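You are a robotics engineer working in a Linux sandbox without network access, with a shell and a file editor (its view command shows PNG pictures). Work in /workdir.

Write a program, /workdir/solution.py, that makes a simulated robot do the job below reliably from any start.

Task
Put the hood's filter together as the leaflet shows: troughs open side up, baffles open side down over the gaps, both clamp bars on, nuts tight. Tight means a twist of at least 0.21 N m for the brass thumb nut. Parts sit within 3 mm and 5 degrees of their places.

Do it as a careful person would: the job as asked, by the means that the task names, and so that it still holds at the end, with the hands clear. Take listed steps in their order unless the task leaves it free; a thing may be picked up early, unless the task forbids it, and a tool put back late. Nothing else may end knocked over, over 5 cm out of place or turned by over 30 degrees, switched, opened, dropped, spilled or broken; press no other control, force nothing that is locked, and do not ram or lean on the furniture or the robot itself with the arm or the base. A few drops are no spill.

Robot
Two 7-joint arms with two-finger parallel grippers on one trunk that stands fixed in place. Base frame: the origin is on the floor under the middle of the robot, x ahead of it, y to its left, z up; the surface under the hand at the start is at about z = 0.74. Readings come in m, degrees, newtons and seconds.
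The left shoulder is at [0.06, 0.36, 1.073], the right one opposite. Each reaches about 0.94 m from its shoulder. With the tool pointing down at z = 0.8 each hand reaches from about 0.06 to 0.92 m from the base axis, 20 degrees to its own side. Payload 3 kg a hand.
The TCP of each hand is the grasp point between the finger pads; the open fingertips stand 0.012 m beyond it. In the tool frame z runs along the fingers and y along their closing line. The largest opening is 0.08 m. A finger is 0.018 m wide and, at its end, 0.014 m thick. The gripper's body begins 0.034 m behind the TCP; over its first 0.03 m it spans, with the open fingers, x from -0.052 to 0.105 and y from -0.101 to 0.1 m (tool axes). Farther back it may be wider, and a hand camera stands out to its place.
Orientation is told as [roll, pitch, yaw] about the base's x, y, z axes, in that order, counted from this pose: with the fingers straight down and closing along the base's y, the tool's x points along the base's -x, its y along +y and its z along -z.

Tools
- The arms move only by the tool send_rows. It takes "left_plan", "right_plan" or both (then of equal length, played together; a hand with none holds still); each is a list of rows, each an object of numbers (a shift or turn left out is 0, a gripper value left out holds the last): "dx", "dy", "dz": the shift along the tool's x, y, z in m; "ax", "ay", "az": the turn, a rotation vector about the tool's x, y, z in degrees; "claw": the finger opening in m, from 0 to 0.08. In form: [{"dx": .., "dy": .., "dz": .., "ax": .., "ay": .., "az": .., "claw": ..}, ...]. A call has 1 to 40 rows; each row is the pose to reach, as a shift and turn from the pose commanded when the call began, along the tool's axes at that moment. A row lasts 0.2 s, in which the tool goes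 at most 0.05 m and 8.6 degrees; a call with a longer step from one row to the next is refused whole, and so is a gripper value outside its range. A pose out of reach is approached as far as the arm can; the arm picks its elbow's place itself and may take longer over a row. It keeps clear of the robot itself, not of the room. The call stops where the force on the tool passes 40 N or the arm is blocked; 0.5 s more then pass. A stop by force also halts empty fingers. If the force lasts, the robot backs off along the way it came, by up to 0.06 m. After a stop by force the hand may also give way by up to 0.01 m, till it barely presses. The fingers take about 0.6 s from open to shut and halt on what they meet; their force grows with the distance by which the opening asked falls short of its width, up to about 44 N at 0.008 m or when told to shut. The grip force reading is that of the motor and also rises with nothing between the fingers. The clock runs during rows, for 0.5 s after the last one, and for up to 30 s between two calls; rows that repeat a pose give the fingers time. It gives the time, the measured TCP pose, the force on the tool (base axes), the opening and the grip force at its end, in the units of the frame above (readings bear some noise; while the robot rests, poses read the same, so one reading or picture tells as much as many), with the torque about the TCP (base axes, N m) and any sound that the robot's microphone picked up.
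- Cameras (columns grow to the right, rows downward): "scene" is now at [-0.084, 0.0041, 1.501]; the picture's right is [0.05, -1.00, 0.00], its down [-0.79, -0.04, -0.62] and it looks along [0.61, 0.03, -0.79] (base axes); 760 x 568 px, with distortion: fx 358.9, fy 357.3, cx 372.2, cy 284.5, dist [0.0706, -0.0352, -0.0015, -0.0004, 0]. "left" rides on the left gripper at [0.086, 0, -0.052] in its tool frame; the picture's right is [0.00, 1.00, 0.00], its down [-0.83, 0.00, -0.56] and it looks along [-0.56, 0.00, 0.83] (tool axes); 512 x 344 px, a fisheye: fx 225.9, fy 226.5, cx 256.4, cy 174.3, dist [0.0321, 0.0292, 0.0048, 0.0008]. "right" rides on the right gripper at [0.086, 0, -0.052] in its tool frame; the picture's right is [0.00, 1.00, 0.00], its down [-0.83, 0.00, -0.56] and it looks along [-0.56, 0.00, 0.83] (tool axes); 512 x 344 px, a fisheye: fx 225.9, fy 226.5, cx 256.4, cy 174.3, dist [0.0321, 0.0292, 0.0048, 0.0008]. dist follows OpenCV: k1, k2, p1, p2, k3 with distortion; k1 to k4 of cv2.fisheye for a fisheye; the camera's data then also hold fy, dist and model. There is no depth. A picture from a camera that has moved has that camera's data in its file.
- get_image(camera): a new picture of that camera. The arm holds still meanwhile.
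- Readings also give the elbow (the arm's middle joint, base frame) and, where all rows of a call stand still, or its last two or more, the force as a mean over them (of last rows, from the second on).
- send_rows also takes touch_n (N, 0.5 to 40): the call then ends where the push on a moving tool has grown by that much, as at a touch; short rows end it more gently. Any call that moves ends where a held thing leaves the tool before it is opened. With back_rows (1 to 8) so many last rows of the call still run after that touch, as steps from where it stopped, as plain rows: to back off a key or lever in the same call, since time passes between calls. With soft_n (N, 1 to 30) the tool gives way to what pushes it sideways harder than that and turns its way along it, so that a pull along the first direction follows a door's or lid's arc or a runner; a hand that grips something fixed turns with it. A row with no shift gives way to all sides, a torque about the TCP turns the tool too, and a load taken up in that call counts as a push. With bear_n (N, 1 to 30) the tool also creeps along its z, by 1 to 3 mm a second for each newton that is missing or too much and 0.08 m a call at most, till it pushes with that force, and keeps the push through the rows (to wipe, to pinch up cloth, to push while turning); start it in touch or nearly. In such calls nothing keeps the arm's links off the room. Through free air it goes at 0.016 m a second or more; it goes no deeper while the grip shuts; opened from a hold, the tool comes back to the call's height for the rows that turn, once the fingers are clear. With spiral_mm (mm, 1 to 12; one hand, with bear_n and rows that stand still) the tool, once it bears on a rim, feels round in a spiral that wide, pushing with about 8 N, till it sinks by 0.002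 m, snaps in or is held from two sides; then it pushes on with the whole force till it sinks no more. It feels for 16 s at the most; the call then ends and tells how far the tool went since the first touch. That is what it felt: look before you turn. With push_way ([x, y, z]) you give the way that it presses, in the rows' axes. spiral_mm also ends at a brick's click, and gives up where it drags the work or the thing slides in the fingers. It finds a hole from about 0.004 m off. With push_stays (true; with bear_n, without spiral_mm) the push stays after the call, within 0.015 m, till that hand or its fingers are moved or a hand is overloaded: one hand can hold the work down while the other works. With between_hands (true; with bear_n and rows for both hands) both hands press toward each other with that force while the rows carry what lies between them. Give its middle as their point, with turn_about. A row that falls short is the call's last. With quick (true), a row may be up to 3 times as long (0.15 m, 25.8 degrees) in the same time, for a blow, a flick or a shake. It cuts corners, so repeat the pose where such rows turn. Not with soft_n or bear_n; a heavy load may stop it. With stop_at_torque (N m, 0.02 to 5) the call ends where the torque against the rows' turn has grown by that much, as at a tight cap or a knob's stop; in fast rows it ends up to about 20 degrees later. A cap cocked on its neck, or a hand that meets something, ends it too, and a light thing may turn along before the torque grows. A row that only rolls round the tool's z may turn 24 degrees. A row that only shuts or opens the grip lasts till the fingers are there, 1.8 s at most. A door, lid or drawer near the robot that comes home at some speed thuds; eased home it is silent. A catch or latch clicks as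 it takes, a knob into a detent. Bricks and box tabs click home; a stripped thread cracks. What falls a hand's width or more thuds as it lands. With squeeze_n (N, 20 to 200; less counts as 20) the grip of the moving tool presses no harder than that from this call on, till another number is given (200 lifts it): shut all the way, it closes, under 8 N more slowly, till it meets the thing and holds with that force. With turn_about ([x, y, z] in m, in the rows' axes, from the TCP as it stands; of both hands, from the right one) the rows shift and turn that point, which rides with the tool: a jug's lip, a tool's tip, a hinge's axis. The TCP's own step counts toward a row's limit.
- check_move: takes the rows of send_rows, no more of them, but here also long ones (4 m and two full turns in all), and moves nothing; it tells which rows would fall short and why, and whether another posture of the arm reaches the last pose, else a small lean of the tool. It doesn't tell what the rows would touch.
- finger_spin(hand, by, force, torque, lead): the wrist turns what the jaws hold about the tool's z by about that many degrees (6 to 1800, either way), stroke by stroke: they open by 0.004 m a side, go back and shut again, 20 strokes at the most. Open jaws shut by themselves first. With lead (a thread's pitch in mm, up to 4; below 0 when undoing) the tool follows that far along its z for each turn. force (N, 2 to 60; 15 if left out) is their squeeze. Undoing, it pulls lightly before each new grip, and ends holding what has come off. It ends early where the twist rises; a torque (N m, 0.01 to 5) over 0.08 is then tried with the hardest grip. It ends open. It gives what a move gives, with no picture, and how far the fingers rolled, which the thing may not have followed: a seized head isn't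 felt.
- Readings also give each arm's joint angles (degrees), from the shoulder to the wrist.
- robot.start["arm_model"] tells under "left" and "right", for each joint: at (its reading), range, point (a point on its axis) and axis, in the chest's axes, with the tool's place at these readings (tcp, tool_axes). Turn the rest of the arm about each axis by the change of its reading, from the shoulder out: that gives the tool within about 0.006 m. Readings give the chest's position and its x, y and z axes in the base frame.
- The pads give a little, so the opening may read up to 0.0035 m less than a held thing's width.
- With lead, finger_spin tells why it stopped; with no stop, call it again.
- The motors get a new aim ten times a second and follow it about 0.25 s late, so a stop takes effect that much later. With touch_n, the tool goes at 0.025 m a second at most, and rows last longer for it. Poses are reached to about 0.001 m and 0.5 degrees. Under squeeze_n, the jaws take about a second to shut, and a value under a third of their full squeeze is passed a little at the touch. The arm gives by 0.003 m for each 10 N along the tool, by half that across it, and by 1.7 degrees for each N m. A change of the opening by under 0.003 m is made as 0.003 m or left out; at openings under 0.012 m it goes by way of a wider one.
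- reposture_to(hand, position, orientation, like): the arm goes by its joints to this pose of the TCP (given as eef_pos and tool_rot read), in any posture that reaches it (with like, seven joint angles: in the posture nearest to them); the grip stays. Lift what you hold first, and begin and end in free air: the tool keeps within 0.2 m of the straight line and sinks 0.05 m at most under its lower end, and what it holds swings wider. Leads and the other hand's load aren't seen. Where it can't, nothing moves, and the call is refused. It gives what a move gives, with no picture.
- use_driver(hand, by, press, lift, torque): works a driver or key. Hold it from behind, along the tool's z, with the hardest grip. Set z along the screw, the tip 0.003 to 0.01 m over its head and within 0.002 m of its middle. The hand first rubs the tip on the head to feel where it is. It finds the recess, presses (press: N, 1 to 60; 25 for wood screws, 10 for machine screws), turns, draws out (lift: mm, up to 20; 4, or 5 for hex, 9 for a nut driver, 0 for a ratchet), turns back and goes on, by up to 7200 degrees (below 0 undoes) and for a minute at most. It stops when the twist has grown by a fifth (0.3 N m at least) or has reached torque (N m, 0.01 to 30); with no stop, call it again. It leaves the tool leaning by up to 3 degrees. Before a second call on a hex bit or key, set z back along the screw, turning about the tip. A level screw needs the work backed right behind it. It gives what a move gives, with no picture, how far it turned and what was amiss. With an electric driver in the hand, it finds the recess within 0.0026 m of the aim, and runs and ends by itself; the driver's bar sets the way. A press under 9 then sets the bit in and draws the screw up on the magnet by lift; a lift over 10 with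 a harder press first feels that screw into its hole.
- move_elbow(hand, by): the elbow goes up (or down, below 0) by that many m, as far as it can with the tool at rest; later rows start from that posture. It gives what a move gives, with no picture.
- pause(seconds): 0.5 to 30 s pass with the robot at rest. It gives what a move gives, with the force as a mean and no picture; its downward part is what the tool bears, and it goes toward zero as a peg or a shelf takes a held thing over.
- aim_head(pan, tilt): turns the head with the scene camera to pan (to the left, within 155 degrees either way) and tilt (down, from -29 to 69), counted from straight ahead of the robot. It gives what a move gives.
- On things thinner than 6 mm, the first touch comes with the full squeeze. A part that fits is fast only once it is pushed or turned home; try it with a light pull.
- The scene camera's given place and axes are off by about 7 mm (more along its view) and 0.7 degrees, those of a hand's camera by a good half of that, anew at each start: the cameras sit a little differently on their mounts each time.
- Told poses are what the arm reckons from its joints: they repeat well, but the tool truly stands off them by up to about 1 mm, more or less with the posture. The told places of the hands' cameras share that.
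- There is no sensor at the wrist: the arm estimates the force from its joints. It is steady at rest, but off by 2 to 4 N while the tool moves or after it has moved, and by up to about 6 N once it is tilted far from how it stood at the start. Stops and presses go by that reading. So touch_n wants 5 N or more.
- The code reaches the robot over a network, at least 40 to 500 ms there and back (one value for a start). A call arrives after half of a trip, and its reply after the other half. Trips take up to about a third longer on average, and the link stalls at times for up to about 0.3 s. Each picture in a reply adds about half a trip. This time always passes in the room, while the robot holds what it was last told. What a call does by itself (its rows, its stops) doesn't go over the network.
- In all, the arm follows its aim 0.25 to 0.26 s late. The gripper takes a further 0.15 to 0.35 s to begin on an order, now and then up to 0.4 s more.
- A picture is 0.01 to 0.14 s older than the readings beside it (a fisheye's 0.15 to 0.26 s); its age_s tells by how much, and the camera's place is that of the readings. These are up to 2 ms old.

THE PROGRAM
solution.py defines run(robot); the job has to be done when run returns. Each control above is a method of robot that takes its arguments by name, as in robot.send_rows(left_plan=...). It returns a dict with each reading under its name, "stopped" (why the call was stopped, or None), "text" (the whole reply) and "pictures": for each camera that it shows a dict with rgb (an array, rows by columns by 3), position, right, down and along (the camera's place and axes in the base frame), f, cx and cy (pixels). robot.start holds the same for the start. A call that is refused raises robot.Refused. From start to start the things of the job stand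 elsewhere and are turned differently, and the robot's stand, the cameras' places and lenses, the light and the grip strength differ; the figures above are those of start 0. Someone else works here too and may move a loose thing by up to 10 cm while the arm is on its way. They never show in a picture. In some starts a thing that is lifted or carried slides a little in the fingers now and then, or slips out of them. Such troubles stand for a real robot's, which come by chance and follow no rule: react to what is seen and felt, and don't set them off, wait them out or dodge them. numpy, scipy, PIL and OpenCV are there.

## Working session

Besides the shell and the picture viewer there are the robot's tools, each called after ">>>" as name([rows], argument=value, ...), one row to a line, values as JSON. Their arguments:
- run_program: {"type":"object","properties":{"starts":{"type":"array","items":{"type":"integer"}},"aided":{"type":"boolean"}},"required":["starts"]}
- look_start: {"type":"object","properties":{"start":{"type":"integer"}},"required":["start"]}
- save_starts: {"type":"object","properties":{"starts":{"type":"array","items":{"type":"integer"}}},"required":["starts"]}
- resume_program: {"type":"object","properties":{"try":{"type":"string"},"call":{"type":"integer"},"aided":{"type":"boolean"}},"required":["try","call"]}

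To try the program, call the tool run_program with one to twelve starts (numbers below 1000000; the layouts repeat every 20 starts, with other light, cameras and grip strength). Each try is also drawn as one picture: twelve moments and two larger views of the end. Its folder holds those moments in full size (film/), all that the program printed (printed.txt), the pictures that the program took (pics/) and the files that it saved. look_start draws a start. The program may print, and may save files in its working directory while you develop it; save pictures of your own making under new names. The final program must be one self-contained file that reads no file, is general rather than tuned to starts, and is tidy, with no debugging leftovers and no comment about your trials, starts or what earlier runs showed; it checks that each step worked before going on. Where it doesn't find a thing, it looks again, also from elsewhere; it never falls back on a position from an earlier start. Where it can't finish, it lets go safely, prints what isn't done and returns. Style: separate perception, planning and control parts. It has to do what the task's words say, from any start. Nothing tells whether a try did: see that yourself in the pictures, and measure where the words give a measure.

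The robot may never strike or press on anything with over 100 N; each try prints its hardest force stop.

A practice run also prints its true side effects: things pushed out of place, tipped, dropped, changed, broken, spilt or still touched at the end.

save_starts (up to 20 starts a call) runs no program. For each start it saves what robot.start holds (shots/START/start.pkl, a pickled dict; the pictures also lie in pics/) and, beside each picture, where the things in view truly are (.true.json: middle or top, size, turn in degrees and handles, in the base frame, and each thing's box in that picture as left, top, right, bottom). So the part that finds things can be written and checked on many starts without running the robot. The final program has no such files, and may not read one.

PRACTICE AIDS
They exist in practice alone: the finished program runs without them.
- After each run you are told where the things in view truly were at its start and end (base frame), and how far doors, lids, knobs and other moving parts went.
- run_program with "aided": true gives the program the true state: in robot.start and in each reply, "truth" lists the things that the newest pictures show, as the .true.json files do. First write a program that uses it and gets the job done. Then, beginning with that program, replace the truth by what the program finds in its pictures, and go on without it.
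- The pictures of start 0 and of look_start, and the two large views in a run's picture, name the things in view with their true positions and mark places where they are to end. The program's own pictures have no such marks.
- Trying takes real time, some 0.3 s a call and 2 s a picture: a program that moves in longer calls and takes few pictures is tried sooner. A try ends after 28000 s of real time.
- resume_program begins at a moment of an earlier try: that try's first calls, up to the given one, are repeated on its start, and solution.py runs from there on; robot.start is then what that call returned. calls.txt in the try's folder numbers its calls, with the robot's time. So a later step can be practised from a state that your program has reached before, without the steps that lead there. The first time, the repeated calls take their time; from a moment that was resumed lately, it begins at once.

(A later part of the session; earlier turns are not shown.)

>>> run_program(starts=[0,16,7,3,10,14,17,1,5,8,12,6], aided=true)

```text
start 0: the program ran to its end; ended at 1405 s after 854 calls; force stops 0; side effects: none; picture: runs/016_start0/film.png
truly, at the start (base frame, m): filter frame middle [0.543, 0.028, 0.761], turned -85.0 degrees; short steel trough middle [0.576, 0.304, 0.759], turned -6.0 degrees; short steel trough middle [0.495, 0.332, 0.759], turned 2.0 degrees; short steel trough middle [0.418, 0.324, 0.759], turned 4.0 degrees; long steel baffle middle [0.652, -0.33, 0.757], turned -52.0 degrees; long steel baffle middle [0.499, -0.27, 0.76], turned 1.0 degrees; long steel baffle middle [0.422, -0.267, 0.76], turned 0.0 degrees; long steel baffle middle [0.35, -0.29, 0.76], turned -178.0 degrees; blue clamp bar middle [0.317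, 0.032, 0.764], turned -85.0 degrees; blue clamp bar middle [0.372, 0.037, 0.764], turned -85.0 degrees; brass thumb nut middle [0.334, 0.448, 0.759], turned -118.0 degrees; brass thumb nut middle [0.342, 0.395, 0.759], turned -71.0 degrees; filter leaflet middle [0.793, 0.013, 0.873], turned -96.0 degrees; trough board middle [0.457, 0.335, 0.746], turned -88.0 degrees; baffle board middle [0.461, -0.266, 0.746], turned -89.0 degrees; clamp bar board middle [0.344, 0.035, 0.75], turned -85.0 degrees
truly, at the end (base frame, m): filter frame middle [0.538, 0.033, 0.761], turned -84.0 degrees; short steel trough middle [0.532, 0.092, 0.751], turned 96.0 degrees; short steel trough middle [0.545, -0.027, 0.751], turned 96.0 degrees; short steel trough middle [0.538, 0.033, 0.751], turned 96.0 degrees; long steel baffle middle [0.548, -0.057, 0.758], turned -84.0 degrees; long steel baffle middle [0.535, 0.062, 0.758], turned -84.0 degrees; long steel baffle middle [0.528, 0.122, 0.758], turned 96.0 degrees; long steel baffle middle [0.542, 0.003, 0.758], turned -84.0 degrees; blue clamp bar middle [0.445, 0.022, 0.771], turned -84.0 degrees; blue clamp bar middle [0.631, 0.043, 0.77], turned -84.0 degrees; brass thumb nut middle [0.334, 0.448, 0.759], turned -118.0 degrees; brass thumb nut middle [0.631, 0.043, 0.781], turned -42.0 degrees; trough board middle [0.457, 0.335, 0.746], turned -88.0 degrees; teal t-shirt middle [0.595, -0.598, 0.762], its own corners (two of the hem, then the upper outer ends) [[0.618, -0.649, 0.743], [0.589, -0.594, 0.742], [0.657, -0.566, 0.741], [0.48, -0.642, 0.741]], the middle of its top edge [0.56, -0.553, 0.742], 22% lying open; baffle board middle [0.461, -0.266, 0.746], turned -89.0 degrees; clamp bar board middle [0.344, 0.035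, 0.75], turned -85.0 degrees
[343 514s] Trying again: the bar does not stay over its place.
[410 610s] Trying again: the bar does not stay over its place.
[471 697s] Trying again: the bar does not stay over its place.
[533 789s] Trying again: the bar does not stay over its place.
[596 878s] Trying again: the bar does not stay over its place.
[660 970s] Trying again: the bar does not stay over its place.
[683 1010s] Trying again: the fingers did not shut on the bar as planned.
[854 1405s] Trying again: the fingers do not get down beside the nut.

start 16: the program ran to its end; ended at 282 s after 161 calls; force stops 0; side effects: bf trough0 is still touched; picture: runs/016_start16/film.png
truly, at the start (base frame, m): filter frame middle [0.651, 0.034, 0.761], turned -86.0 degrees; short steel trough middle [0.685, 0.33, 0.759], turned -2.0 degrees; short steel trough middle [0.608, 0.325, 0.759], turned 0.0 degrees; short steel trough middle [0.483, 0.255, 0.759], turned 68.0 degrees; long steel baffle middle [0.767, -0.283, 0.757], turned -61.0 degrees; long steel baffle middle [0.608, -0.274, 0.76], turned 0.0 degrees; long steel baffle middle [0.531, -0.27, 0.76], turned -1.0 degrees; long steel baffle middle [0.454, -0.274, 0.76], turned -2.0 degrees; blue clamp bar middle [0.428, 0.024, 0.764], turned -93.0 degrees; blue clamp bar middle [0.484, 0.021, 0.764], turned -93.0 degrees; brass thumb nut middle [0.521, 0.345, 0.759], turned -163.0 degrees; brass thumb nut middle [0.448, 0.401, 0.759], turned 124.0 degrees; baffle board middle [0.57, -0.27, 0.746], turned -90.0 degrees; trough board middle [0.57, 0.33, 0.746], turned -90.0 degrees; clamp bar board middle [0.456, 0.023, 0.75], turned -93.0 degrees
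truly, at the end (base frame, m): filter frame middle [0.651, 0.033, 0.761], turned -86.0 degrees; short steel trough middle [0.687, 0.33, 0.759], turned -2.0 degrees; short steel trough middle [0.629, 0.346, 0.759], turned 0.0 degrees; short steel trough middle [0.655, -0.026, 0.751], turned 94.0 degrees; long steel baffle middle [0.767, -0.283, 0.757], turned -61.0 degrees; long steel baffle middle [0.608, -0.274, 0.76], turned 0.0 degrees; long steel baffle middle [0.531, -0.27, 0.76], turned -1.0 degrees; long steel baffle middle [0.454, -0.274, 0.76], turned -2.0 degrees; blue clamp bar middle [0.428, 0.024, 0.764], turned -93.0 degrees; blue clamp bar middle [0.484, 0.021, 0.764], turned -93.0 degrees; brass thumb nut middle [0.521, 0.345, 0.759], turned -163.0 degrees; brass thumb nut middle [0.448, 0.401, 0.759], turned 124.0 degrees; trough board middle [0.57, 0.33, 0.746], turned -90.0 degrees; teal t-shirt middle [0.695, -0.598, 0.762], its own corners (two of the hem, then the upper outer ends) [[0.718, -0.649, 0.743], [0.689, -0.594, 0.742], [0.757, -0.566, 0.741], [0.58, -0.642, 0.741]], the middle of its top edge [0.66, -0.553, 0.742], 22% lying open; clamp bar board middle [0.456, 0.023, 0.75], turned -93.0 degrees; filter leaflet middle [0.884, 0.07, 0.873], turned -91.0 degrees
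[71 119s] Trying again: the fingers did not shut on the trough as planned.
[85 144s] Trying again: the fingers do not get down beside the trough.
[92 157s] Trying again: what looked like a trough is a baffle.
[105 183s] Trying again: the fingers do not get down beside the trough.
[119 208s] Trying again: the fingers do not get down beside the trough.
[133 232s] Trying again: the fingers do not get down beside the trough.
[147 257s] Trying again: the fingers do not get down beside the trough.
[161 282s] Trying again: the fingers do not get down beside the trough.

start 7: the program ran to its end; ended at 649 s after 477 calls; force stops 1, the hardest at 40 N; side effects: none; picture: runs/016_start7/film.png
truly, at the start (base frame, m): filter frame middle [0.5, 0.026, 0.761], turned -88.0 degrees; short steel trough middle [0.511, 0.276, 0.759], turned -7.0 degrees; short steel trough middle [0.449, 0.338, 0.759], turned -2.0 degrees; short steel trough middle [0.323, 0.294, 0.759], turned -107.0 degrees; long steel baffle middle [0.56, -0.247, 0.76], turned 18.0 degrees; long steel baffle middle [0.458, -0.274, 0.76], turned 0.0 degrees; long steel baffle middle [0.377, -0.37, 0.76], turned -178.0 degrees; long steel baffle middle [0.304, -0.274, 0.76], turned -2.0 degrees; blue clamp bar middle [0.286, 0.022, 0.764], turned -88.0 degrees; blue clamp bar middle [0.342, 0.024, 0.764], turned -88.0 degrees; brass thumb nut middle [0.393, 0.462, 0.759], turned -37.0 degrees; brass thumb nut middle [0.251, 0.375, 0.759], turned 121.0 degrees; filter leaflet middle [0.762, 0.07, 0.873], turned -91.0 degrees; baffle board middle [0.42, -0.27, 0.746], turned -90.0 degrees; trough board middle [0.411, 0.345, 0.746], turned -92.0 degrees; teal t-shirt middle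 [0.545, -0.598, 0.762], its own corners (two of the hem, then the upper outer ends) [[0.568, -0.649, 0.743], [0.539, -0.594, 0.742], [0.607, -0.566, 0.741], [0.43, -0.642, 0.741]], the middle of its top edge [0.51, -0.553, 0.742], 22% lying open
truly, at the end (base frame, m): filter frame middle [0.5, 0.025, 0.761], turned -88.0 degrees; short steel trough middle [0.5, 0.025, 0.751], turned 92.0 degrees; short steel trough middle [0.503, -0.035, 0.751], turned 92.0 degrees; short steel trough middle [0.324, 0.29, 0.759], turned 75.0 degrees; long steel baffle middle [0.56, -0.247, 0.76], turned 18.0 degrees; long steel baffle middle [0.458, -0.274, 0.76], turned 0.0 degrees; long steel baffle middle [0.377, -0.37, 0.76], turned -178.0 degrees; long steel baffle middle [0.304, -0.274, 0.76], turned -2.0 degrees; blue clamp bar middle [0.286, 0.022, 0.764], turned -88.0 degrees; blue clamp bar middle [0.342, 0.024, 0.764], turned -88.0 degrees; brass thumb nut middle [0.393, 0.462, 0.759], turned -37.0 degrees; brass thumb nut middle [0.251, 0.375, 0.759], turned 121.0 degrees; trough board middle [0.411, 0.345, 0.746], turned -92.0 degrees; clamp bar board middle [0.314, 0.023, 0.75], turned -88.0 degrees; baffle board middle [0.42, -0.27, 0.746], turned -90.0 degrees; filter leaflet middle [0.762, 0.07, 0.873], turned -91.0 degrees
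[120 215s] Trying again: the fingers do not get down beside the trough.
[150 267s] Trying again: the trough does not show in the fingers as it should.
[221 344s] Trying again: the hand does not get over the trough.
[272 405s] Trying again: the hand does not get over the trough.
[324 468s] Trying again: the hand does not get over the trough.
[375 528s] Trying again: the hand does not get over the trough.
[426 589s] Trying again: the hand does not get over the trough.
[477 649s] Trying again: the hand does not get over the trough.

start 3: the program ran to its end; ended at 1284 s after 677 calls; force stops 3, the hardest at 44 N; side effects: none; picture: runs/016_start3/film.png
truly, at the start (base frame, m): filter frame middle [0.649, 0.088, 0.761], turned -87.0 degrees; short steel trough middle [0.685, 0.38, 0.759], turned -2.0 degrees; short steel trough middle [0.608, 0.375, 0.759], turned 0.0 degrees; short steel trough middle [0.531, 0.37, 0.759], turned 2.0 degrees; long steel baffle middle [0.69, -0.256, 0.76], turned -170.0 degrees; long steel baffle middle [0.605, -0.219, 0.76], turned -1.0 degrees; long steel baffle middle [0.528, -0.214, 0.76], turned -2.0 degrees; long steel baffle middle [0.44, -0.294, 0.76], turned 1.0 degrees; blue clamp bar middle [0.427, 0.081, 0.764], turned -93.0 degrees; blue clamp bar middle [0.483, 0.078, 0.764], turned -93.0 degrees; brass thumb nut middle [0.392, 0.374, 0.753], turned 82.0 degrees; brass thumb nut middle [0.398, 0.28, 0.753], turned 118.0 degrees; baffle board middle [0.567, -0.214, 0.746], turned -91.0 degrees; trough board middle [0.57, 0.38, 0.746], turned -90.0 degrees; clamp bar board middle [0.455, 0.08, 0.75], turned -93.0 degrees; teal t-shirt middle [0.696, -0.548, 0.762], its own corners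 (two of the hem, then the upper outer ends) [[0.719, -0.598, 0.743], [0.69, -0.544, 0.742], [0.757, -0.515, 0.741], [0.58, -0.592, 0.741]], the middle of its top edge [0.66, -0.502, 0.742], 22% lying open
truly, at the end (base frame, m): filter frame middle [0.643, 0.088, 0.761], turned -86.0 degrees; short steel trough middle [0.64, 0.148, 0.751], turned 94.0 degrees; short steel trough middle [0.647, 0.028, 0.751], turned 94.0 degrees; short steel trough middle [0.643, 0.088, 0.751], turned 93.0 degrees; long steel baffle middle [0.645, 0.059, 0.758], turned 93.0 degrees; long steel baffle middle [0.638, 0.177, 0.758], turned -86.0 degrees; long steel baffle middle [0.641, 0.118, 0.758], turned -86.0 degrees; long steel baffle middle [0.649, -0.002, 0.758], turned 93.0 degrees; blue clamp bar middle [0.55, 0.082, 0.77], turned -86.0 degrees; blue clamp bar middle [0.736, 0.094, 0.77], turned -87.0 degrees; brass thumb nut middle [0.736, 0.094, 0.781], turned 14.0 degrees; brass thumb nut middle [0.549, 0.082, 0.781], turned 106.0 degrees; trough board middle [0.57, 0.38, 0.746], turned -90.0 degrees; teal t-shirt middle [0.696, -0.548, 0.762], its own corners (two of the hem, then the upper outer ends) [[0.719, -0.598, 0.743], [0.69, -0.544, 0.742], [0.757, -0.515, 0.741], [0.58, -0.592, 0.741]], the middle of its top edge [0.66, -0.502, 0.742], 22% lying open; baffle board middle [0.567, -0.214, 0.746], turned -91.0 degrees
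[205 309s] Trying again: the baffle slipped out of the fingers.
[260 394s] Trying again: the baffle slipped out of the fingers.
[489 880s] Trying again: the nut is not in good reach of the left hand.
[529 926s] Trying again: the nut is not in good reach of the right hand.
[562 976s] Trying again: the nut is not in good reach of the right hand.
[677 1284s] The filter is assembled.

start 10: the program ran to its end; ended at 1745 s after 940 calls; force stops 0; side effects: none; picture: runs/016_start10/film.png
truly, at the start (base frame, m): filter frame middle [0.508, 0.038, 0.761], turned -88.0 degrees; short steel trough middle [0.535, 0.33, 0.759], turned -2.0 degrees; short steel trough middle [0.47, 0.4, 0.759], turned -5.0 degrees; short steel trough middle [0.361, 0.329, 0.759], turned -153.0 degrees; long steel baffle middle [0.539, -0.238, 0.76], turned 12.0 degrees; long steel baffle middle [0.443, -0.306, 0.76], turned -169.0 degrees; long steel baffle middle [0.371, -0.285, 0.76], turned 4.0 degrees; long steel baffle middle [0.29, -0.276, 0.76], turned 174.0 degrees; blue clamp bar middle [0.275, 0.035, 0.764], turned -88.0 degrees; blue clamp bar middle [0.331, 0.037, 0.764], turned -88.0 degrees; brass thumb nut middle [0.267, 0.228, 0.759], turned 141.0 degrees; brass thumb nut middle [0.247, 0.383, 0.752], turned -37.0 degrees; trough board middle [0.42, 0.33, 0.746], turned -90.0 degrees; filter leaflet middle [0.76, 0.093, 0.873], turned -97.0 degrees; baffle board middle [0.41, -0.282, 0.746], turned -85.0 degrees
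truly, at the end (base frame, m): filter frame middle [0.495, 0.04, 0.761], turned -94.0 degrees; short steel trough middle [0.495, 0.04, 0.751], turned 86.0 degrees; short steel trough middle [0.499, 0.101, 0.751], turned 86.0 degrees; short steel trough middle [0.491, -0.02, 0.751], turned 86.0 degrees; long steel baffle middle [0.502, 0.13, 0.758], turned -94.0 degrees; long steel baffle middle [0.493, 0.011, 0.758], turned -94.0 degrees; long steel baffle middle [0.498, 0.071, 0.758], turned -94.0 degrees; long steel baffle middle [0.489, -0.05, 0.758], turned -94.0 degrees; blue clamp bar middle [0.402, 0.046, 0.77], turned -94.0 degrees; blue clamp bar middle [0.588, 0.034, 0.77], turned -94.0 degrees; brass thumb nut middle [0.588, 0.034, 0.781], turned 43.0 degrees; brass thumb nut middle [0.402, 0.047, 0.781], turned -60.0 degrees; clamp bar board middle [0.303, 0.036, 0.75], turned -88.0 degrees; teal t-shirt middle [0.546, -0.598, 0.762], its own corners (two of the hem, then the upper outer ends) [[0.569, -0.648, 0.743], [0.54, -0.594, 0.742], [0.607, -0.565, 0.741], [0.431, -0.642, 0.741]], the middle of its top edge [0.51, -0.552, 0.742], 22% lying open; trough board middle [0.42, 0.33, 0.746], turned -90.0 degrees; baffle board middle [0.41, -0.282, 0.746], turned -85.0 degrees
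[232 376s] Trying again: the baffle slipped out of the fingers.
[494 1112s] Trying again: the far nut does not come tight.
[525 1192s] Trying again: the fingers do not get down beside the nut.
[684 1532s] Trying again: the hand does not get over the near nut.
[748 1586s] Trying again: the hand does not get over the near nut.
[812 1639s] Trying again: the hand does not get over the near nut.
[876 1692s] Trying again: the hand does not get over the near nut.
[940 1745s] Trying again: the hand does not get over the near nut.

start 14: the program ran to its end; ended at 244 s after 128 calls; force stops 0; side effects: none; picture: runs/016_start14/film.png
truly, at the start (base frame, m): filter frame middle [0.514, 0.105, 0.761], turned -90.0 degrees; short steel trough middle [0.535, 0.38, 0.759], turned -2.0 degrees; short steel trough middle [0.47, 0.348, 0.759], turned -1.0 degrees; short steel trough middle [0.393, 0.476, 0.759], turned -178.0 degrees; long steel baffle middle [0.533, -0.248, 0.76], turned -175.0 degrees; long steel baffle middle [0.458, -0.224, 0.76], turned 0.0 degrees; long steel baffle middle [0.382, -0.302, 0.76], turned -11.0 degrees; long steel baffle middle [0.304, -0.224, 0.76], turned -2.0 degrees; blue clamp bar middle [0.278, 0.08, 0.764], turned -90.0 degrees; blue clamp bar middle [0.334, 0.08, 0.764], turned -90.0 degrees; brass thumb nut middle [0.275, 0.455, 0.759], turned 44.0 degrees; brass thumb nut middle [0.245, 0.327, 0.753], turned 94.0 degrees; trough board middle [0.42, 0.38, 0.746], turned -90.0 degrees; clamp bar board middle [0.306, 0.08, 0.75], turned -90.0 degrees; baffle board middle [0.42, -0.22, 0.746], turned -90.0 degrees; filter leaflet middle [0.773, 0.157, 0.873], turned -98.0 degrees
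truly, at the end (base frame, m): filter frame middle [0.514, 0.104, 0.761], turned -90.0 degrees; short steel trough middle [0.535, 0.38, 0.759], turned -2.0 degrees; short steel trough middle [0.515, 0.043, 0.751], turned -90.0 degrees; short steel trough middle [0.393, 0.476, 0.759], turned -178.0 degrees; long steel baffle middle [0.533, -0.248, 0.76], turned -175.0 degrees; long steel baffle middle [0.458, -0.224, 0.76], turned 0.0 degrees; long steel baffle middle [0.382, -0.302, 0.76], turned -11.0 degrees; long steel baffle middle [0.304, -0.224, 0.76], turned -2.0 degrees; blue clamp bar middle [0.278, 0.08, 0.764], turned -90.0 degrees; blue clamp bar middle [0.334, 0.08, 0.764], turned -90.0 degrees; brass thumb nut middle [0.275, 0.455, 0.759], turned 44.0 degrees; brass thumb nut middle [0.245, 0.327, 0.753], turned 94.0 degrees; trough board middle [0.42, 0.38, 0.746], turned -90.0 degrees; teal t-shirt middle [0.546, -0.548, 0.762], its own corners (two of the hem, then the upper outer ends) [[0.569, -0.598, 0.743], [0.54, -0.544, 0.742], [0.607, -0.515, 0.741], [0.43, -0.592, 0.741]], the middle of its top edge [0.51, -0.502, 0.742], 22% lying open; baffle board middle [0.42, -0.22, 0.746], turned -90.0 degrees; clamp bar board middle [0.306, 0.08, 0.75], turned -90.0 degrees
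[48 90s] Trying again: the trough does not show in the fingers as it should.
[92 158s] Trying again: what looked like a trough is a baffle.
[98 172s] Trying again: what looked like a trough is a baffle.
[104 187s] Trying again: what looked like a trough is a baffle.
[110 201s] Trying again: what looked like a trough is a baffle.
[116 215s] Trying again: what looked like a trough is a baffle.
[122 229s] Trying again: what looked like a trough is a baffle.
[128 244s] Trying again: what looked like a trough is a baffle.

start 17: the program ran to its end; ended at 1079 s after 531 calls; force stops 1, the hardest at 40 N; side effects: none; picture: runs/016_start17/film.png
truly, at the start (base frame, m): filter frame middle [0.492, 0.079, 0.761], turned -93.0 degrees; short steel trough middle [0.553, 0.361, 0.759], turned 155.0 degrees; short steel trough middle [0.455, 0.387, 0.759], turned -3.0 degrees; short steel trough middle [0.382, 0.448, 0.759], turned 170.0 degrees; long steel baffle middle [0.626, -0.237, 0.756], turned 41.0 degrees; long steel baffle middle [0.458, -0.224, 0.76], turned 0.0 degrees; long steel baffle middle [0.381, -0.22, 0.76], turned -1.0 degrees; long steel baffle middle [0.27, -0.201, 0.754], turned -1.0 degrees; blue clamp bar middle [0.278, 0.08, 0.764], turned -90.0 degrees; blue clamp bar middle [0.334, 0.08, 0.764], turned -90.0 degrees; brass thumb nut middle [0.254, 0.282, 0.759], turned 104.0 degrees; brass thumb nut middle [0.39, 0.258, 0.753], turned 173.0 degrees; trough board middle [0.417, 0.393, 0.746], turned -93.0 degrees; filter leaflet middle [0.736, 0.1, 0.873], turned -88.0 degrees; baffle board middle [0.42, -0.22, 0.746], turned -90.0 degrees
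truly, at the end (base frame, m): filter frame middle [0.484, 0.074, 0.761], turned -87.0 degrees; short steel trough middle [0.482, 0.134, 0.751], turned -87.0 degrees; short steel trough middle [0.488, 0.014, 0.751], turned 93.0 degrees; short steel trough middle [0.485, 0.074, 0.751], turned -87.0 degrees; long steel baffle middle [0.488, -0.016, 0.758], turned -87.0 degrees; long steel baffle middle [0.48, 0.163, 0.758], turned -87.0 degrees; long steel baffle middle [0.483, 0.104, 0.758], turned 93.0 degrees; long steel baffle middle [0.486, 0.044, 0.758], turned 93.0 degrees; blue clamp bar middle [0.391, 0.069, 0.77], turned -87.0 degrees; blue clamp bar middle [0.577, 0.078, 0.77], turned -87.0 degrees; brass thumb nut middle [0.391, 0.069, 0.781], turned 14.0 degrees; brass thumb nut middle [0.577, 0.078, 0.781], turned 147.0 degrees; teal t-shirt middle [0.546, -0.548, 0.762], its own corners (two of the hem, then the upper outer ends) [[0.569, -0.598, 0.743], [0.54, -0.544, 0.742], [0.607, -0.515, 0.741], [0.43, -0.592, 0.741]], the middle of its top edge [0.51, -0.502, 0.742], 22% lying open; trough board middle [0.417, 0.393, 0.746], turned -93.0 degrees; baffle board middle [0.42, -0.22, 0.746], turned -90.0 degrees
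[175 270s] Trying again: the fingers do not get down beside the baffle.
[531 1079s] The filter is assembled.

start 1: the program ran to its end; ended at 888 s after 514 calls; force stops 2, the hardest at 40 N; side effects: none; picture: runs/016_start1/film.png
truly, at the start (base frame, m): filter frame middle [0.643, 0.034, 0.761], turned -90.0 degrees; short steel trough middle [0.685, 0.33, 0.759], turned -2.0 degrees; short steel trough middle [0.607, 0.381, 0.759], turned 7.0 degrees; short steel trough middle [0.455, 0.432, 0.759], turned 114.0 degrees; long steel baffle middle [0.741, -0.367, 0.754], turned 4.0 degrees; long steel baffle middle [0.605, -0.35, 0.76], turned -176.0 degrees; long steel baffle middle [0.519, -0.313, 0.76], turned 5.0 degrees; long steel baffle middle [0.399, -0.342, 0.754], turned -167.0 degrees; blue clamp bar middle [0.414, 0.031, 0.764], turned -92.0 degrees; blue clamp bar middle [0.47, 0.03, 0.764], turned -92.0 degrees; brass thumb nut middle [0.514, 0.234, 0.759], turned -158.0 degrees; brass thumb nut middle [0.463, 0.336, 0.759], turned -60.0 degrees; baffle board middle [0.557, -0.309, 0.746], turned -84.0 degrees; trough board middle [0.57, 0.33, 0.746], turned -90.0 degrees; clamp bar board middle [0.442, 0.031, 0.75], turned -92.0 degrees; filter leaflet middle [0.897, 0.012, 0.873], turned -88.0 degrees
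truly, at the end (base frame, m): filter frame middle [0.644, 0.034, 0.761], turned -90.0 degrees; short steel trough middle [0.643, 0.094, 0.751], turned 90.0 degrees; short steel trough middle [0.644, -0.026, 0.751], turned -90.0 degrees; short steel trough middle [0.55, 0.203, 0.753], turned -86.0 degrees; long steel baffle middle [0.741, -0.367, 0.754], turned 4.0 degrees; long steel baffle middle [0.605, -0.35, 0.76], turned -176.0 degrees; long steel baffle middle [0.62, 0.131, 0.765], turned -90.0 degrees; long steel baffle middle [0.399, -0.342, 0.754], turned -167.0 degrees; blue clamp bar middle [0.414, 0.031, 0.764], turned -92.0 degrees; blue clamp bar middle [0.471, 0.03, 0.764], turned -92.0 degrees; brass thumb nut middle [0.513, 0.239, 0.759], turned -155.0 degrees; brass thumb nut middle [0.463, 0.336, 0.759], turned -60.0 degrees; teal t-shirt middle [0.695, -0.598, 0.762], its own corners (two of the hem, then the upper outer ends) [[0.718, -0.649, 0.743], [0.689, -0.594, 0.742], [0.757, -0.566, 0.741], [0.58, -0.642, 0.741]], the middle of its top edge [0.66, -0.553, 0.742], 22% lying open; trough board middle [0.57, 0.33, 0.746], turned -90.0 degrees; baffle board middle [0.557, -0.309, 0.746], turned -84.0 degrees
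[44 78s] Trying again: the trough slipped out of the fingers.
[64 115s] Trying again: the trough slipped out of the fingers.
[114 190s] Trying again: the trough slipped out of the fingers.
[136 230s] Trying again: the trough slipped out of the fingers.
[184 303s] Trying again: the fingers do not get down beside the trough.
[195 322s] Trying again: the trough is not in good reach of the left hand.
[199 334s] Trying again: no trough is in sight and in reach.
[212 361s] Trying again: the fingers do not get down beside the trough.
[232 397s] Trying again: the trough slipped out of the fingers.
[252 429s] Trying again: the trough slipped out of the fingers.
[306 509s] Trying again: the baffle slipped out of the fingers.
[331 561s] Trying again: the fingers did not shut on the baffle as planned.
[348 591s] Trying again: the fingers did not shut on the baffle as planned.
[370 633s] Trying again: the fingers did not shut on the baffle as planned.
[388 665s] Trying again: the fingers did not shut on the baffle as planned.
[407 696s] Trying again: the fingers did not shut on the baffle as planned.
[427 732s] Trying again: the fingers did not shut on the baffle as planned.
[445 763s] Trying again: the fingers did not shut on the baffle as planned.
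[460 791s] Trying again: the fingers do not get down beside the baffle.
[479 824s] Trying again: the fingers did not shut on the baffle as planned.
[496 853s] Trying again: the fingers did not shut on the baffle as planned.
[511 881s] Trying again: the fingers do not get down beside the baffle.
[514 888s] Not done: baffle 1, baffle 2, baffle 3, baffle 4.

start 5: the program ran to its end; ended at 1153 s after 525 calls; force stops 0; side effects: none; picture: runs/016_start5/film.png
truly, at the start (base frame, m): filter frame middle [0.659, 0.078, 0.761], turned -92.0 degrees; short steel trough middle [0.678, 0.375, 0.759], turned -6.0 degrees; short steel trough middle [0.601, 0.375, 0.759], turned -4.0 degrees; short steel trough middle [0.523, 0.375, 0.759], turned -2.0 degrees; long steel baffle middle [0.768, -0.26, 0.756], turned -36.0 degrees; long steel baffle middle [0.606, -0.22, 0.76], turned 4.0 degrees; long steel baffle middle [0.529, -0.222, 0.76], turned 3.0 degrees; long steel baffle middle [0.436, -0.229, 0.76], turned -176.0 degrees; blue clamp bar middle [0.428, 0.08, 0.764], turned -90.0 degrees; blue clamp bar middle [0.484, 0.08, 0.764], turned -90.0 degrees; brass thumb nut middle [0.473, 0.445, 0.759], turned -27.0 degrees; brass thumb nut middle [0.457, 0.304, 0.759], turned -130.0 degrees; trough board middle [0.563, 0.383, 0.746], turned -94.0 degrees; baffle board middle [0.568, -0.219, 0.746], turned -86.0 degrees; filter leaflet middle [0.9, 0.162, 0.873], turned -93.0 degrees; clamp bar board middle [0.456, 0.08, 0.75], turned -90.0 degrees
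truly, at the end (base frame, m): filter frame middle [0.66, 0.078, 0.761], turned -91.0 degrees; short steel trough middle [0.662, 0.138, 0.751], turned 88.0 degrees; short steel trough middle [0.661, 0.077, 0.751], turned 89.0 degrees; short steel trough middle [0.659, 0.017, 0.751], turned 88.0 degrees; long steel baffle middle [0.768, -0.26, 0.756], turned -36.0 degrees; long steel baffle middle [0.637, 0.112, 0.77], turned 76.0 degrees; long steel baffle middle [0.529, -0.222, 0.76], turned 3.0 degrees; long steel baffle middle [0.436, -0.229, 0.76], turned -176.0 degrees; blue clamp bar middle [0.428, 0.08, 0.764], turned -90.0 degrees; blue clamp bar middle [0.484, 0.08, 0.764], turned -90.0 degrees; brass thumb nut middle [0.473, 0.445, 0.759], turned -27.0 degrees; brass thumb nut middle [0.457, 0.304, 0.759], turned -130.0 degrees; trough board middle [0.563, 0.383, 0.746], turned -94.0 degrees; teal t-shirt middle [0.696, -0.548, 0.762], its own corners (two of the hem, then the upper outer ends) [[0.719, -0.598, 0.743], [0.69, -0.544, 0.742], [0.757, -0.515, 0.741], [0.58, -0.592, 0.741]], the middle of its top edge [0.66, -0.502, 0.742], 22% lying open; baffle board middle [0.568, -0.219, 0.746], turned -86.0 degrees
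[45 100s] Trying again: the trough slipped out of the fingers.
[64 141s] Trying again: the trough slipped out of the fingers.
[81 181s] Trying again: the trough slipped out of the fingers.
[131 283s] Trying again: the trough slipped out of the fingers.
[150 324s] Trying again: the trough slipped out of the fingers.
[198 418s] Trying again: the trough slipped out of the fingers.
[217 457s] Trying again: the trough slipped out of the fingers.
[240 504s] Trying again: the trough slipped out of the fingers.
[259 544s] Trying again: the trough does not show in the fingers as it should.
[329 716s] Trying again: the baffle slipped out of the fingers.
[345 752s] Trying again: the fingers did not shut on the baffle as planned.
[362 788s] Trying again: the fingers did not shut on the baffle as planned.
[380 831s] Trying again: the fingers did not shut on the baffle as planned.
[398 870s] Trying again: the fingers did not shut on the baffle as planned.
[416 908s] Trying again: the fingers did not shut on the baffle as planned.
[435 950s] Trying again: the fingers did not shut on the baffle as planned.
[453 993s] Trying again: the fingers did not shut on the baffle as planned.
[470 1032s] Trying again: the fingers did not shut on the baffle as planned.
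[488 1072s] Trying again: the fingers did not shut on the baffle as planned.
[506 1111s] Trying again: the fingers did not shut on the baffle as planned.
[523 1148s] Trying again: the fingers did not shut on the baffle as planned.
[525 1153s] Not done: baffle 1, baffle 2, baffle 3, baffle 4.

start 8: the program ran to its end; ended at 1279 s after 758 calls; force stops 0; side effects: none; picture: runs/016_start8/film.png
truly, at the start (base frame, m): filter frame middle [0.602, -0.008, 0.761], turned -95.0 degrees; short steel trough middle [0.624, 0.283, 0.759], turned -3.0 degrees; short steel trough middle [0.547, 0.279, 0.759], turned -1.0 degrees; short steel trough middle [0.469, 0.276, 0.759], turned 1.0 degrees; long steel baffle middle [0.673, -0.376, 0.76], turned 17.0 degrees; long steel baffle middle [0.552, -0.321, 0.76], turned 0.0 degrees; long steel baffle middle [0.475, -0.318, 0.76], turned -1.0 degrees; long steel baffle middle [0.375, -0.359, 0.76], turned -157.0 degrees; blue clamp bar middle [0.368, -0.017, 0.764], turned -91.0 degrees; blue clamp bar middle [0.424, -0.018, 0.764], turned -91.0 degrees; brass thumb nut middle [0.386, 0.345, 0.759], turned -56.0 degrees; brass thumb nut middle [0.373, 0.178, 0.759], turned -78.0 degrees; baffle board middle [0.514, -0.317, 0.746], turned -90.0 degrees; trough board middle [0.509, 0.285, 0.746], turned -91.0 degrees; clamp bar board middle [0.396, -0.018, 0.75], turned -91.0 degrees; filter leaflet middle [0.879, -0.064, 0.873], turned -81.0 degrees
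truly, at the end (base frame, m): filter frame middle [0.601, -0.012, 0.761], turned -94.0 degrees; short steel trough middle [0.606, 0.048, 0.751], turned 86.0 degrees; short steel trough middle [0.602, -0.012, 0.751], turned 86.0 degrees; short steel trough middle [0.597, -0.073, 0.751], turned 86.0 degrees; long steel baffle middle [0.581, -0.017, 0.773], turned -179.0 degrees; long steel baffle middle [0.603, 0.017, 0.758], turned 86.0 degrees; long steel baffle middle [0.609, 0.078, 0.758], turned -94.0 degrees; long steel baffle middle [0.375, -0.359, 0.76], turned -157.0 degrees; blue clamp bar middle [0.368, -0.017, 0.764], turned -91.0 degrees; blue clamp bar middle [0.424, -0.018, 0.764], turned -91.0 degrees; brass thumb nut middle [0.386, 0.345, 0.759], turned -56.0 degrees; brass thumb nut middle [0.373, 0.178, 0.759], turned -78.0 degrees; teal t-shirt middle [0.645, -0.648, 0.762], its own corners (two of the hem, then the upper outer ends) [[0.668, -0.699, 0.743], [0.639, -0.644, 0.742], [0.707, -0.616, 0.741], [0.53, -0.692, 0.741]], the middle of its top edge [0.61, -0.603, 0.742], 22% lying open; baffle board middle [0.514, -0.317, 0.746], turned -90.0 degrees; trough board middle [0.509, 0.285, 0.746], turned -91.0 degrees
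[44 76s] Trying again: the trough slipped out of the fingers.
[66 113s] Trying again: the trough slipped out of the fingers.
[72 126s] Trying again: what looked like a trough is a baffle.
[122 210s] Trying again: the trough slipped out of the fingers.
[141 245s] Trying again: the trough slipped out of the fingers.
[191 323s] Trying again: the trough slipped out of the fingers.
[211 357s] Trying again: the trough slipped out of the fingers.
[231 390s] Trying again: the trough does not show in the fingers as it should.
[287 472s] Trying again: the baffle slipped out of the fingers.
[304 504s] Trying again: the fingers did not shut on the baffle as planned.
[325 538s] Trying again: the baffle slipped out of the fingers.
[380 621s] Trying again: the baffle slipped out of the fingers.
[396 654s] Trying again: the fingers did not shut on the baffle as planned.
[416 685s] Trying again: the baffle slipped out of the fingers.
[432 712s] Trying again: the fingers did not shut on the baffle as planned.
[449 740s] Trying again: the fingers did not shut on the baffle as planned.
[467 771s] Trying again: the fingers did not shut on the baffle as planned.
[485 804s] Trying again: the fingers did not shut on the baffle as planned.
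[541 909s] Trying again: the baffle slipped out of the fingers.
[558 938s] Trying again: the fingers did not shut on the baffle as planned.
[582 982s] Trying again: the baffle slipped out of the fingers.
[599 1014s] Trying again: the fingers did not shut on the baffle as planned.
[616 1042s] Trying again: the fingers did not shut on the baffle as planned.
[639 1079s] Trying again: the fingers did not shut on the baffle as planned.
[663 1119s] Trying again: the fingers did not shut on the baffle as planned.
[680 1148s] Trying again: the fingers did not shut on the baffle as planned.
[698 1177s] Trying again: the fingers did not shut on the baffle as planned.
[717 1209s] Trying again: the fingers did not shut on the baffle as planned.
[736 1242s] Trying again: the fingers did not shut on the baffle as planned.
[755 1273s] Trying again: the fingers did not shut on the baffle as planned.
[758 1279s] Not done: baffle 3, baffle 4.

start 12: the program ran to its end; ended at 1420 s after 840 calls; force stops 0; side effects: none; picture: runs/016_start12/film.png
truly, at the start (base frame, m): filter frame middle [0.61, -0.009, 0.761], turned -93.0 degrees; short steel trough middle [0.635, 0.28, 0.759], turned -2.0 degrees; short steel trough middle [0.558, 0.275, 0.759], turned 0.0 degrees; short steel trough middle [0.495, 0.29, 0.759], turned -176.0 degrees; long steel baffle middle [0.68, -0.394, 0.759], turned 12.0 degrees; long steel baffle middle [0.558, -0.324, 0.76], turned 0.0 degrees; long steel baffle middle [0.481, -0.32, 0.76], turned -1.0 degrees; long steel baffle middle [0.389, -0.296, 0.76], turned -5.0 degrees; blue clamp bar middle [0.375, -0.014, 0.764], turned -86.0 degrees; blue clamp bar middle [0.431, -0.011, 0.764], turned -86.0 degrees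; brass thumb nut middle [0.373, 0.365, 0.759], turned 154.0 degrees; brass thumb nut middle [0.43, 0.391, 0.759], turned 151.0 degrees; trough board middle [0.52, 0.28, 0.746], turned -90.0 degrees; baffle board middle [0.52, -0.32, 0.746], turned -90.0 degrees; clamp bar board middle [0.403, -0.012, 0.75], turned -86.0 degrees; filter leaflet middle [0.874, -0.043, 0.873], turned -86.0 degrees
truly, at the end (base frame, m): filter frame middle [0.609, -0.009, 0.761], turned -93.0 degrees; short steel trough middle [0.607, -0.069, 0.751], turned 87.0 degrees; short steel trough middle [0.612, 0.051, 0.751], turned 87.0 degrees; short steel trough middle [0.61, -0.008, 0.751], turned -93.0 degrees; long steel baffle middle [0.585, -0.037, 0.765], turned 87.0 degrees; long steel baffle middle [0.613, 0.082, 0.758], turned -93.0 degrees; long steel baffle middle [0.61, 0.022, 0.761], turned -93.0 degrees; long steel baffle middle [0.389, -0.296, 0.76], turned -5.0 degrees; blue clamp bar middle [0.375, -0.014, 0.764], turned -86.0 degrees; blue clamp bar middle [0.431, -0.011, 0.764], turned -86.0 degrees; brass thumb nut middle [0.373, 0.365, 0.759], turned 154.0 degrees; brass thumb nut middle [0.43, 0.391, 0.759], turned 151.0 degrees; teal t-shirt middle [0.645, -0.648, 0.762], its own corners (two of the hem, then the upper outer ends) [[0.668, -0.699, 0.743], [0.639, -0.644, 0.742], [0.707, -0.616, 0.741], [0.53, -0.692, 0.741]], the middle of its top edge [0.61, -0.603, 0.742], 22% lying open; baffle board middle [0.52, -0.32, 0.746], turned -90.0 degrees; trough board middle [0.52, 0.28, 0.746], turned -90.0 degrees
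[44 80s] Trying again: the trough slipped out of the fingers.
[63 114s] Trying again: the trough slipped out of the fingers.
[101 178s] Trying again: what looked like a trough is a baffle.
[123 215s] Trying again: the trough slipped out of the fingers.
[142 250s] Trying again: the trough slipped out of the fingers.
[192 328s] Trying again: the trough slipped out of the fingers.
[212 360s] Trying again: the trough slipped out of the fingers.
[231 392s] Trying again: the trough does not show in the fingers as it should.
[286 476s] Trying again: the baffle slipped out of the fingers.
[302 505s] Trying again: the fingers did not shut on the baffle as planned.
[319 534s] Trying again: the fingers did not shut on the baffle as planned.
[339 565s] Trying again: the baffle slipped out of the fingers.
[389 638s] Trying again: the baffle slipped out of the fingers.
[408 670s] Trying again: the fingers did not shut on the baffle as planned.
[425 698s] Trying again: the fingers did not shut on the baffle as planned.
[442 728s] Trying again: the fingers did not shut on the baffle as planned.
[460 758s] Trying again: the fingers did not shut on the baffle as planned.
[478 790s] Trying again: the fingers did not shut on the baffle as planned.
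[496 819s] Trying again: the fingers did not shut on the baffle as planned.
[514 852s] Trying again: the fingers did not shut on the baffle as planned.
[535 891s] Trying again: the baffle slipped out of the fingers.
[551 921s] Trying again: the fingers did not shut on the baffle as planned.
[604 1002s] Trying again: the baffle slipped out of the fingers.
[625 1040s] Trying again: the baffle slipped out of the fingers.
[650 1085s] Trying again: the fingers did not shut on the baffle as planned.
[668 1117s] Trying again: the fingers did not shut on the baffle as planned.
[693 1162s] Trying again: the fingers did not shut on the baffle as planned.
[714 1195s] Trying again: the fingers did not shut on the baffle as planned.
[741 1247s] Trying again: the fingers did not shut on the baffle as planned.
[759 1278s] Trying again: the fingers did not shut on the baffle as planned.
[778 1314s] Trying again: the fingers did not shut on the baffle as planned.
[800 1348s] Trying again: the fingers did not shut on the baffle as planned.
[819 1383s] Trying again: the fingers did not shut on the baffle as planned.
[837 1413s] Trying again: the fingers did not shut on the baffle as planned.
[840 1420s] Not done: baffle 3, baffle 4.

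start 6: the program ran to its end; ended at 943 s after 555 calls; force stops 3, the hardest at 40 N; side effects: none; picture: runs/016_start6/film.png
truly, at the start (base frame, m): filter frame middle [0.595, 0.094, 0.761], turned -87.0 degrees; short steel trough middle [0.64, 0.364, 0.759], turned -4.0 degrees; short steel trough middle [0.548, 0.381, 0.759], turned 3.0 degrees; short steel trough middle [0.417, 0.497, 0.759], turned 30.0 degrees; long steel baffle middle [0.714, -0.266, 0.756], turned 44.0 degrees; long steel baffle middle [0.55, -0.225, 0.76], turned -2.0 degrees; long steel baffle middle [0.473, -0.218, 0.76], turned -3.0 degrees; long steel baffle middle [0.38, -0.225, 0.76], turned 4.0 degrees; blue clamp bar middle [0.38, 0.085, 0.764], turned -93.0 degrees; blue clamp bar middle [0.436, 0.082, 0.764], turned -93.0 degrees; brass thumb nut middle [0.38, 0.376, 0.759], turned -41.0 degrees; brass thumb nut middle [0.376, 0.278, 0.759], turned 0.0 degrees; trough board middle [0.509, 0.384, 0.746], turned -87.0 degrees; clamp bar board middle [0.408, 0.083, 0.75], turned -93.0 degrees; baffle board middle [0.512, -0.22, 0.746], turned -92.0 degrees
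truly, at the end (base frame, m): filter frame middle [0.59, 0.093, 0.761], turned -88.0 degrees; short steel trough middle [0.589, 0.153, 0.751], turned 92.0 degrees; short steel trough middle [0.593, 0.032, 0.751], turned 92.0 degrees; short steel trough middle [0.591, 0.093, 0.751], turned 92.0 degrees; long steel baffle middle [0.593, 0.002, 0.758], turned 92.0 degrees; long steel baffle middle [0.589, 0.123, 0.758], turned -88.0 degrees; long steel baffle middle [0.588, 0.183, 0.758], turned -88.0 degrees; long steel baffle middle [0.592, 0.063, 0.758], turned -88.0 degrees; blue clamp bar middle [0.468, 0.055, 0.751], turned -91.0 degrees; blue clamp bar middle [0.496, 0.09, 0.77], turned -88.0 degrees; brass thumb nut middle [0.38, 0.376, 0.759], turned -41.0 degrees; brass thumb nut middle [0.376, 0.278, 0.759], turned 0.0 degrees; trough board middle [0.509, 0.384, 0.746], turned -87.0 degrees; teal t-shirt middle [0.645, -0.548, 0.762], its own corners (two of the hem, then the upper outer ends) [[0.668, -0.599, 0.743], [0.639, -0.544, 0.742], [0.707, -0.516, 0.741], [0.53, -0.592, 0.741]], the middle of its top edge [0.61, -0.503, 0.742], 22% lying open; baffle board middle [0.512, -0.22, 0.746], turned -92.0 degrees
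[308 511s] Trying again: the bar slipped out of the fingers.
[334 558s] Trying again: the bar slipped out of the fingers.
[378 625s] Trying again: the fingers do not get down beside the bar.
[396 656s] Trying again: the fingers do not get down beside the bar.
[409 679s] Trying again: the fingers do not get down beside the bar.
[421 700s] Trying again: the fingers do not get down beside the bar.
[436 726s] Trying again: the fingers do not get down beside the bar.
[450 750s] Trying again: the fingers do not get down beside the bar.
[462 773s] Trying again: the fingers do not get down beside the bar.
[477 801s] Trying again: the fingers do not get down beside the bar.
[490 824s] Trying again: the fingers do not get down beside the bar.
[512 863s] Trying again: the fingers do not get down beside the bar.
[534 903s] Trying again: the fingers do not get down beside the bar.
[553 939s] Trying again: the fingers do not get down beside the bar.
[555 943s] Not done: far bar, far nut, near nut.
```

```bash
cd /workdir; ls; ls src dev; wc -l src/*; cat dev/build.sh dev/mk.sh dev/lg.sh; ls -d */ | head -50
```

```text
__pycache__
dev
pics
runs
shots
solution.py
src
start0
tmp
dev:
base.py
build.sh
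cases.py
col.py
ed.py
ex1.py
ex2.py
ex3.py
ex4.py
fit0.py
geo.py
hooks.py
lay.py
lg.sh
lib.py
mk.sh
resume.py
sheet.py
short.py
sv1.py
t1.py
t10.py
t11.py
t12.py
t13.py
t14.py
t15.py
t16.py
t2.py
t20.py
t21.py
t22.py
t23.py
t24.py
t25.py
t26.py
t3.py
t30.py
t31.py
t32.py
t33.py
t34.py
t35.py
t36.py
t4.py
t5.py
t6.py
t7.py
t8.py
t9.py
v.py
v2.py
x5.py
x_batch.py

src:
a_head.py
b_shapes.py
c_find.py
c_see.py
c_world.py
d_kin.py
d_plan.py
e_arm.py
f_job.py
  102 src/a_head.py
  184 src/b_shapes.py
  174 src/c_find.py
  275 src/c_see.py
  199 src/c_world.py
  135 src/d_kin.py
  174 src/d_plan.py
  110 src/e_arm.py
  428 src/f_job.py
 1781 total
#!/bin/bash
cd /workdir
cat src/a_head.py src/b_shapes.py src/c_see.py src/c_find.py src/c_world.py src/d_kin.py src/d_plan.py src/e_arm.py src/f_job.py | python -c "
import sys,re
s=sys.stdin.read(); s=re.sub(r'\n+(# ={20,}\n# [A-Z])',r'\n\n\n\1',s); sys.stdout.write(s)" > solution.py
if [ "$1" != final ]; then cat dev/hooks.py >> solution.py; [ -n "$1" ] && cat "$1" >> solution.py; fi
python -m py_compile solution.py && wc -l solution.py
#!/bin/bash
cd /workdir; python - <<'P' > tmp/extra.py
import json
print('LAYOUTS =',[[t['centre'] for t in json.load(open(f'shots/{s}/pics/000_scene.true.json'))['things'] if t['name']=='filter frame'][0] for s in range(20)])
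P
cat $1 >> tmp/extra.py; dev/build.sh tmp/extra.py; head -1 tmp/extra.py | cut -c1-700
#!/bin/bash
# usage: lg.sh run from to [exclude regex]
awk -v a=${2:-0} -v b=${3:-99999} '{n=substr($1,2)+0; if(n>=a&&n<=b) print}' /workdir/runs/$1/log.txt | grep -v "${4:-zzzz}" | sed 's/locate_held/held/; s/locate_part/loc/; s/track_frame True/fr/; s/plan_pick/plan/; s/ [0-9]*s\]/]/; s/\b0\.\([0-9]\)/.\1/g' | cut -c1-${W:-190}
__pycache__/
dev/
pics/
runs/
shots/
src/
start0/
tmp/
```

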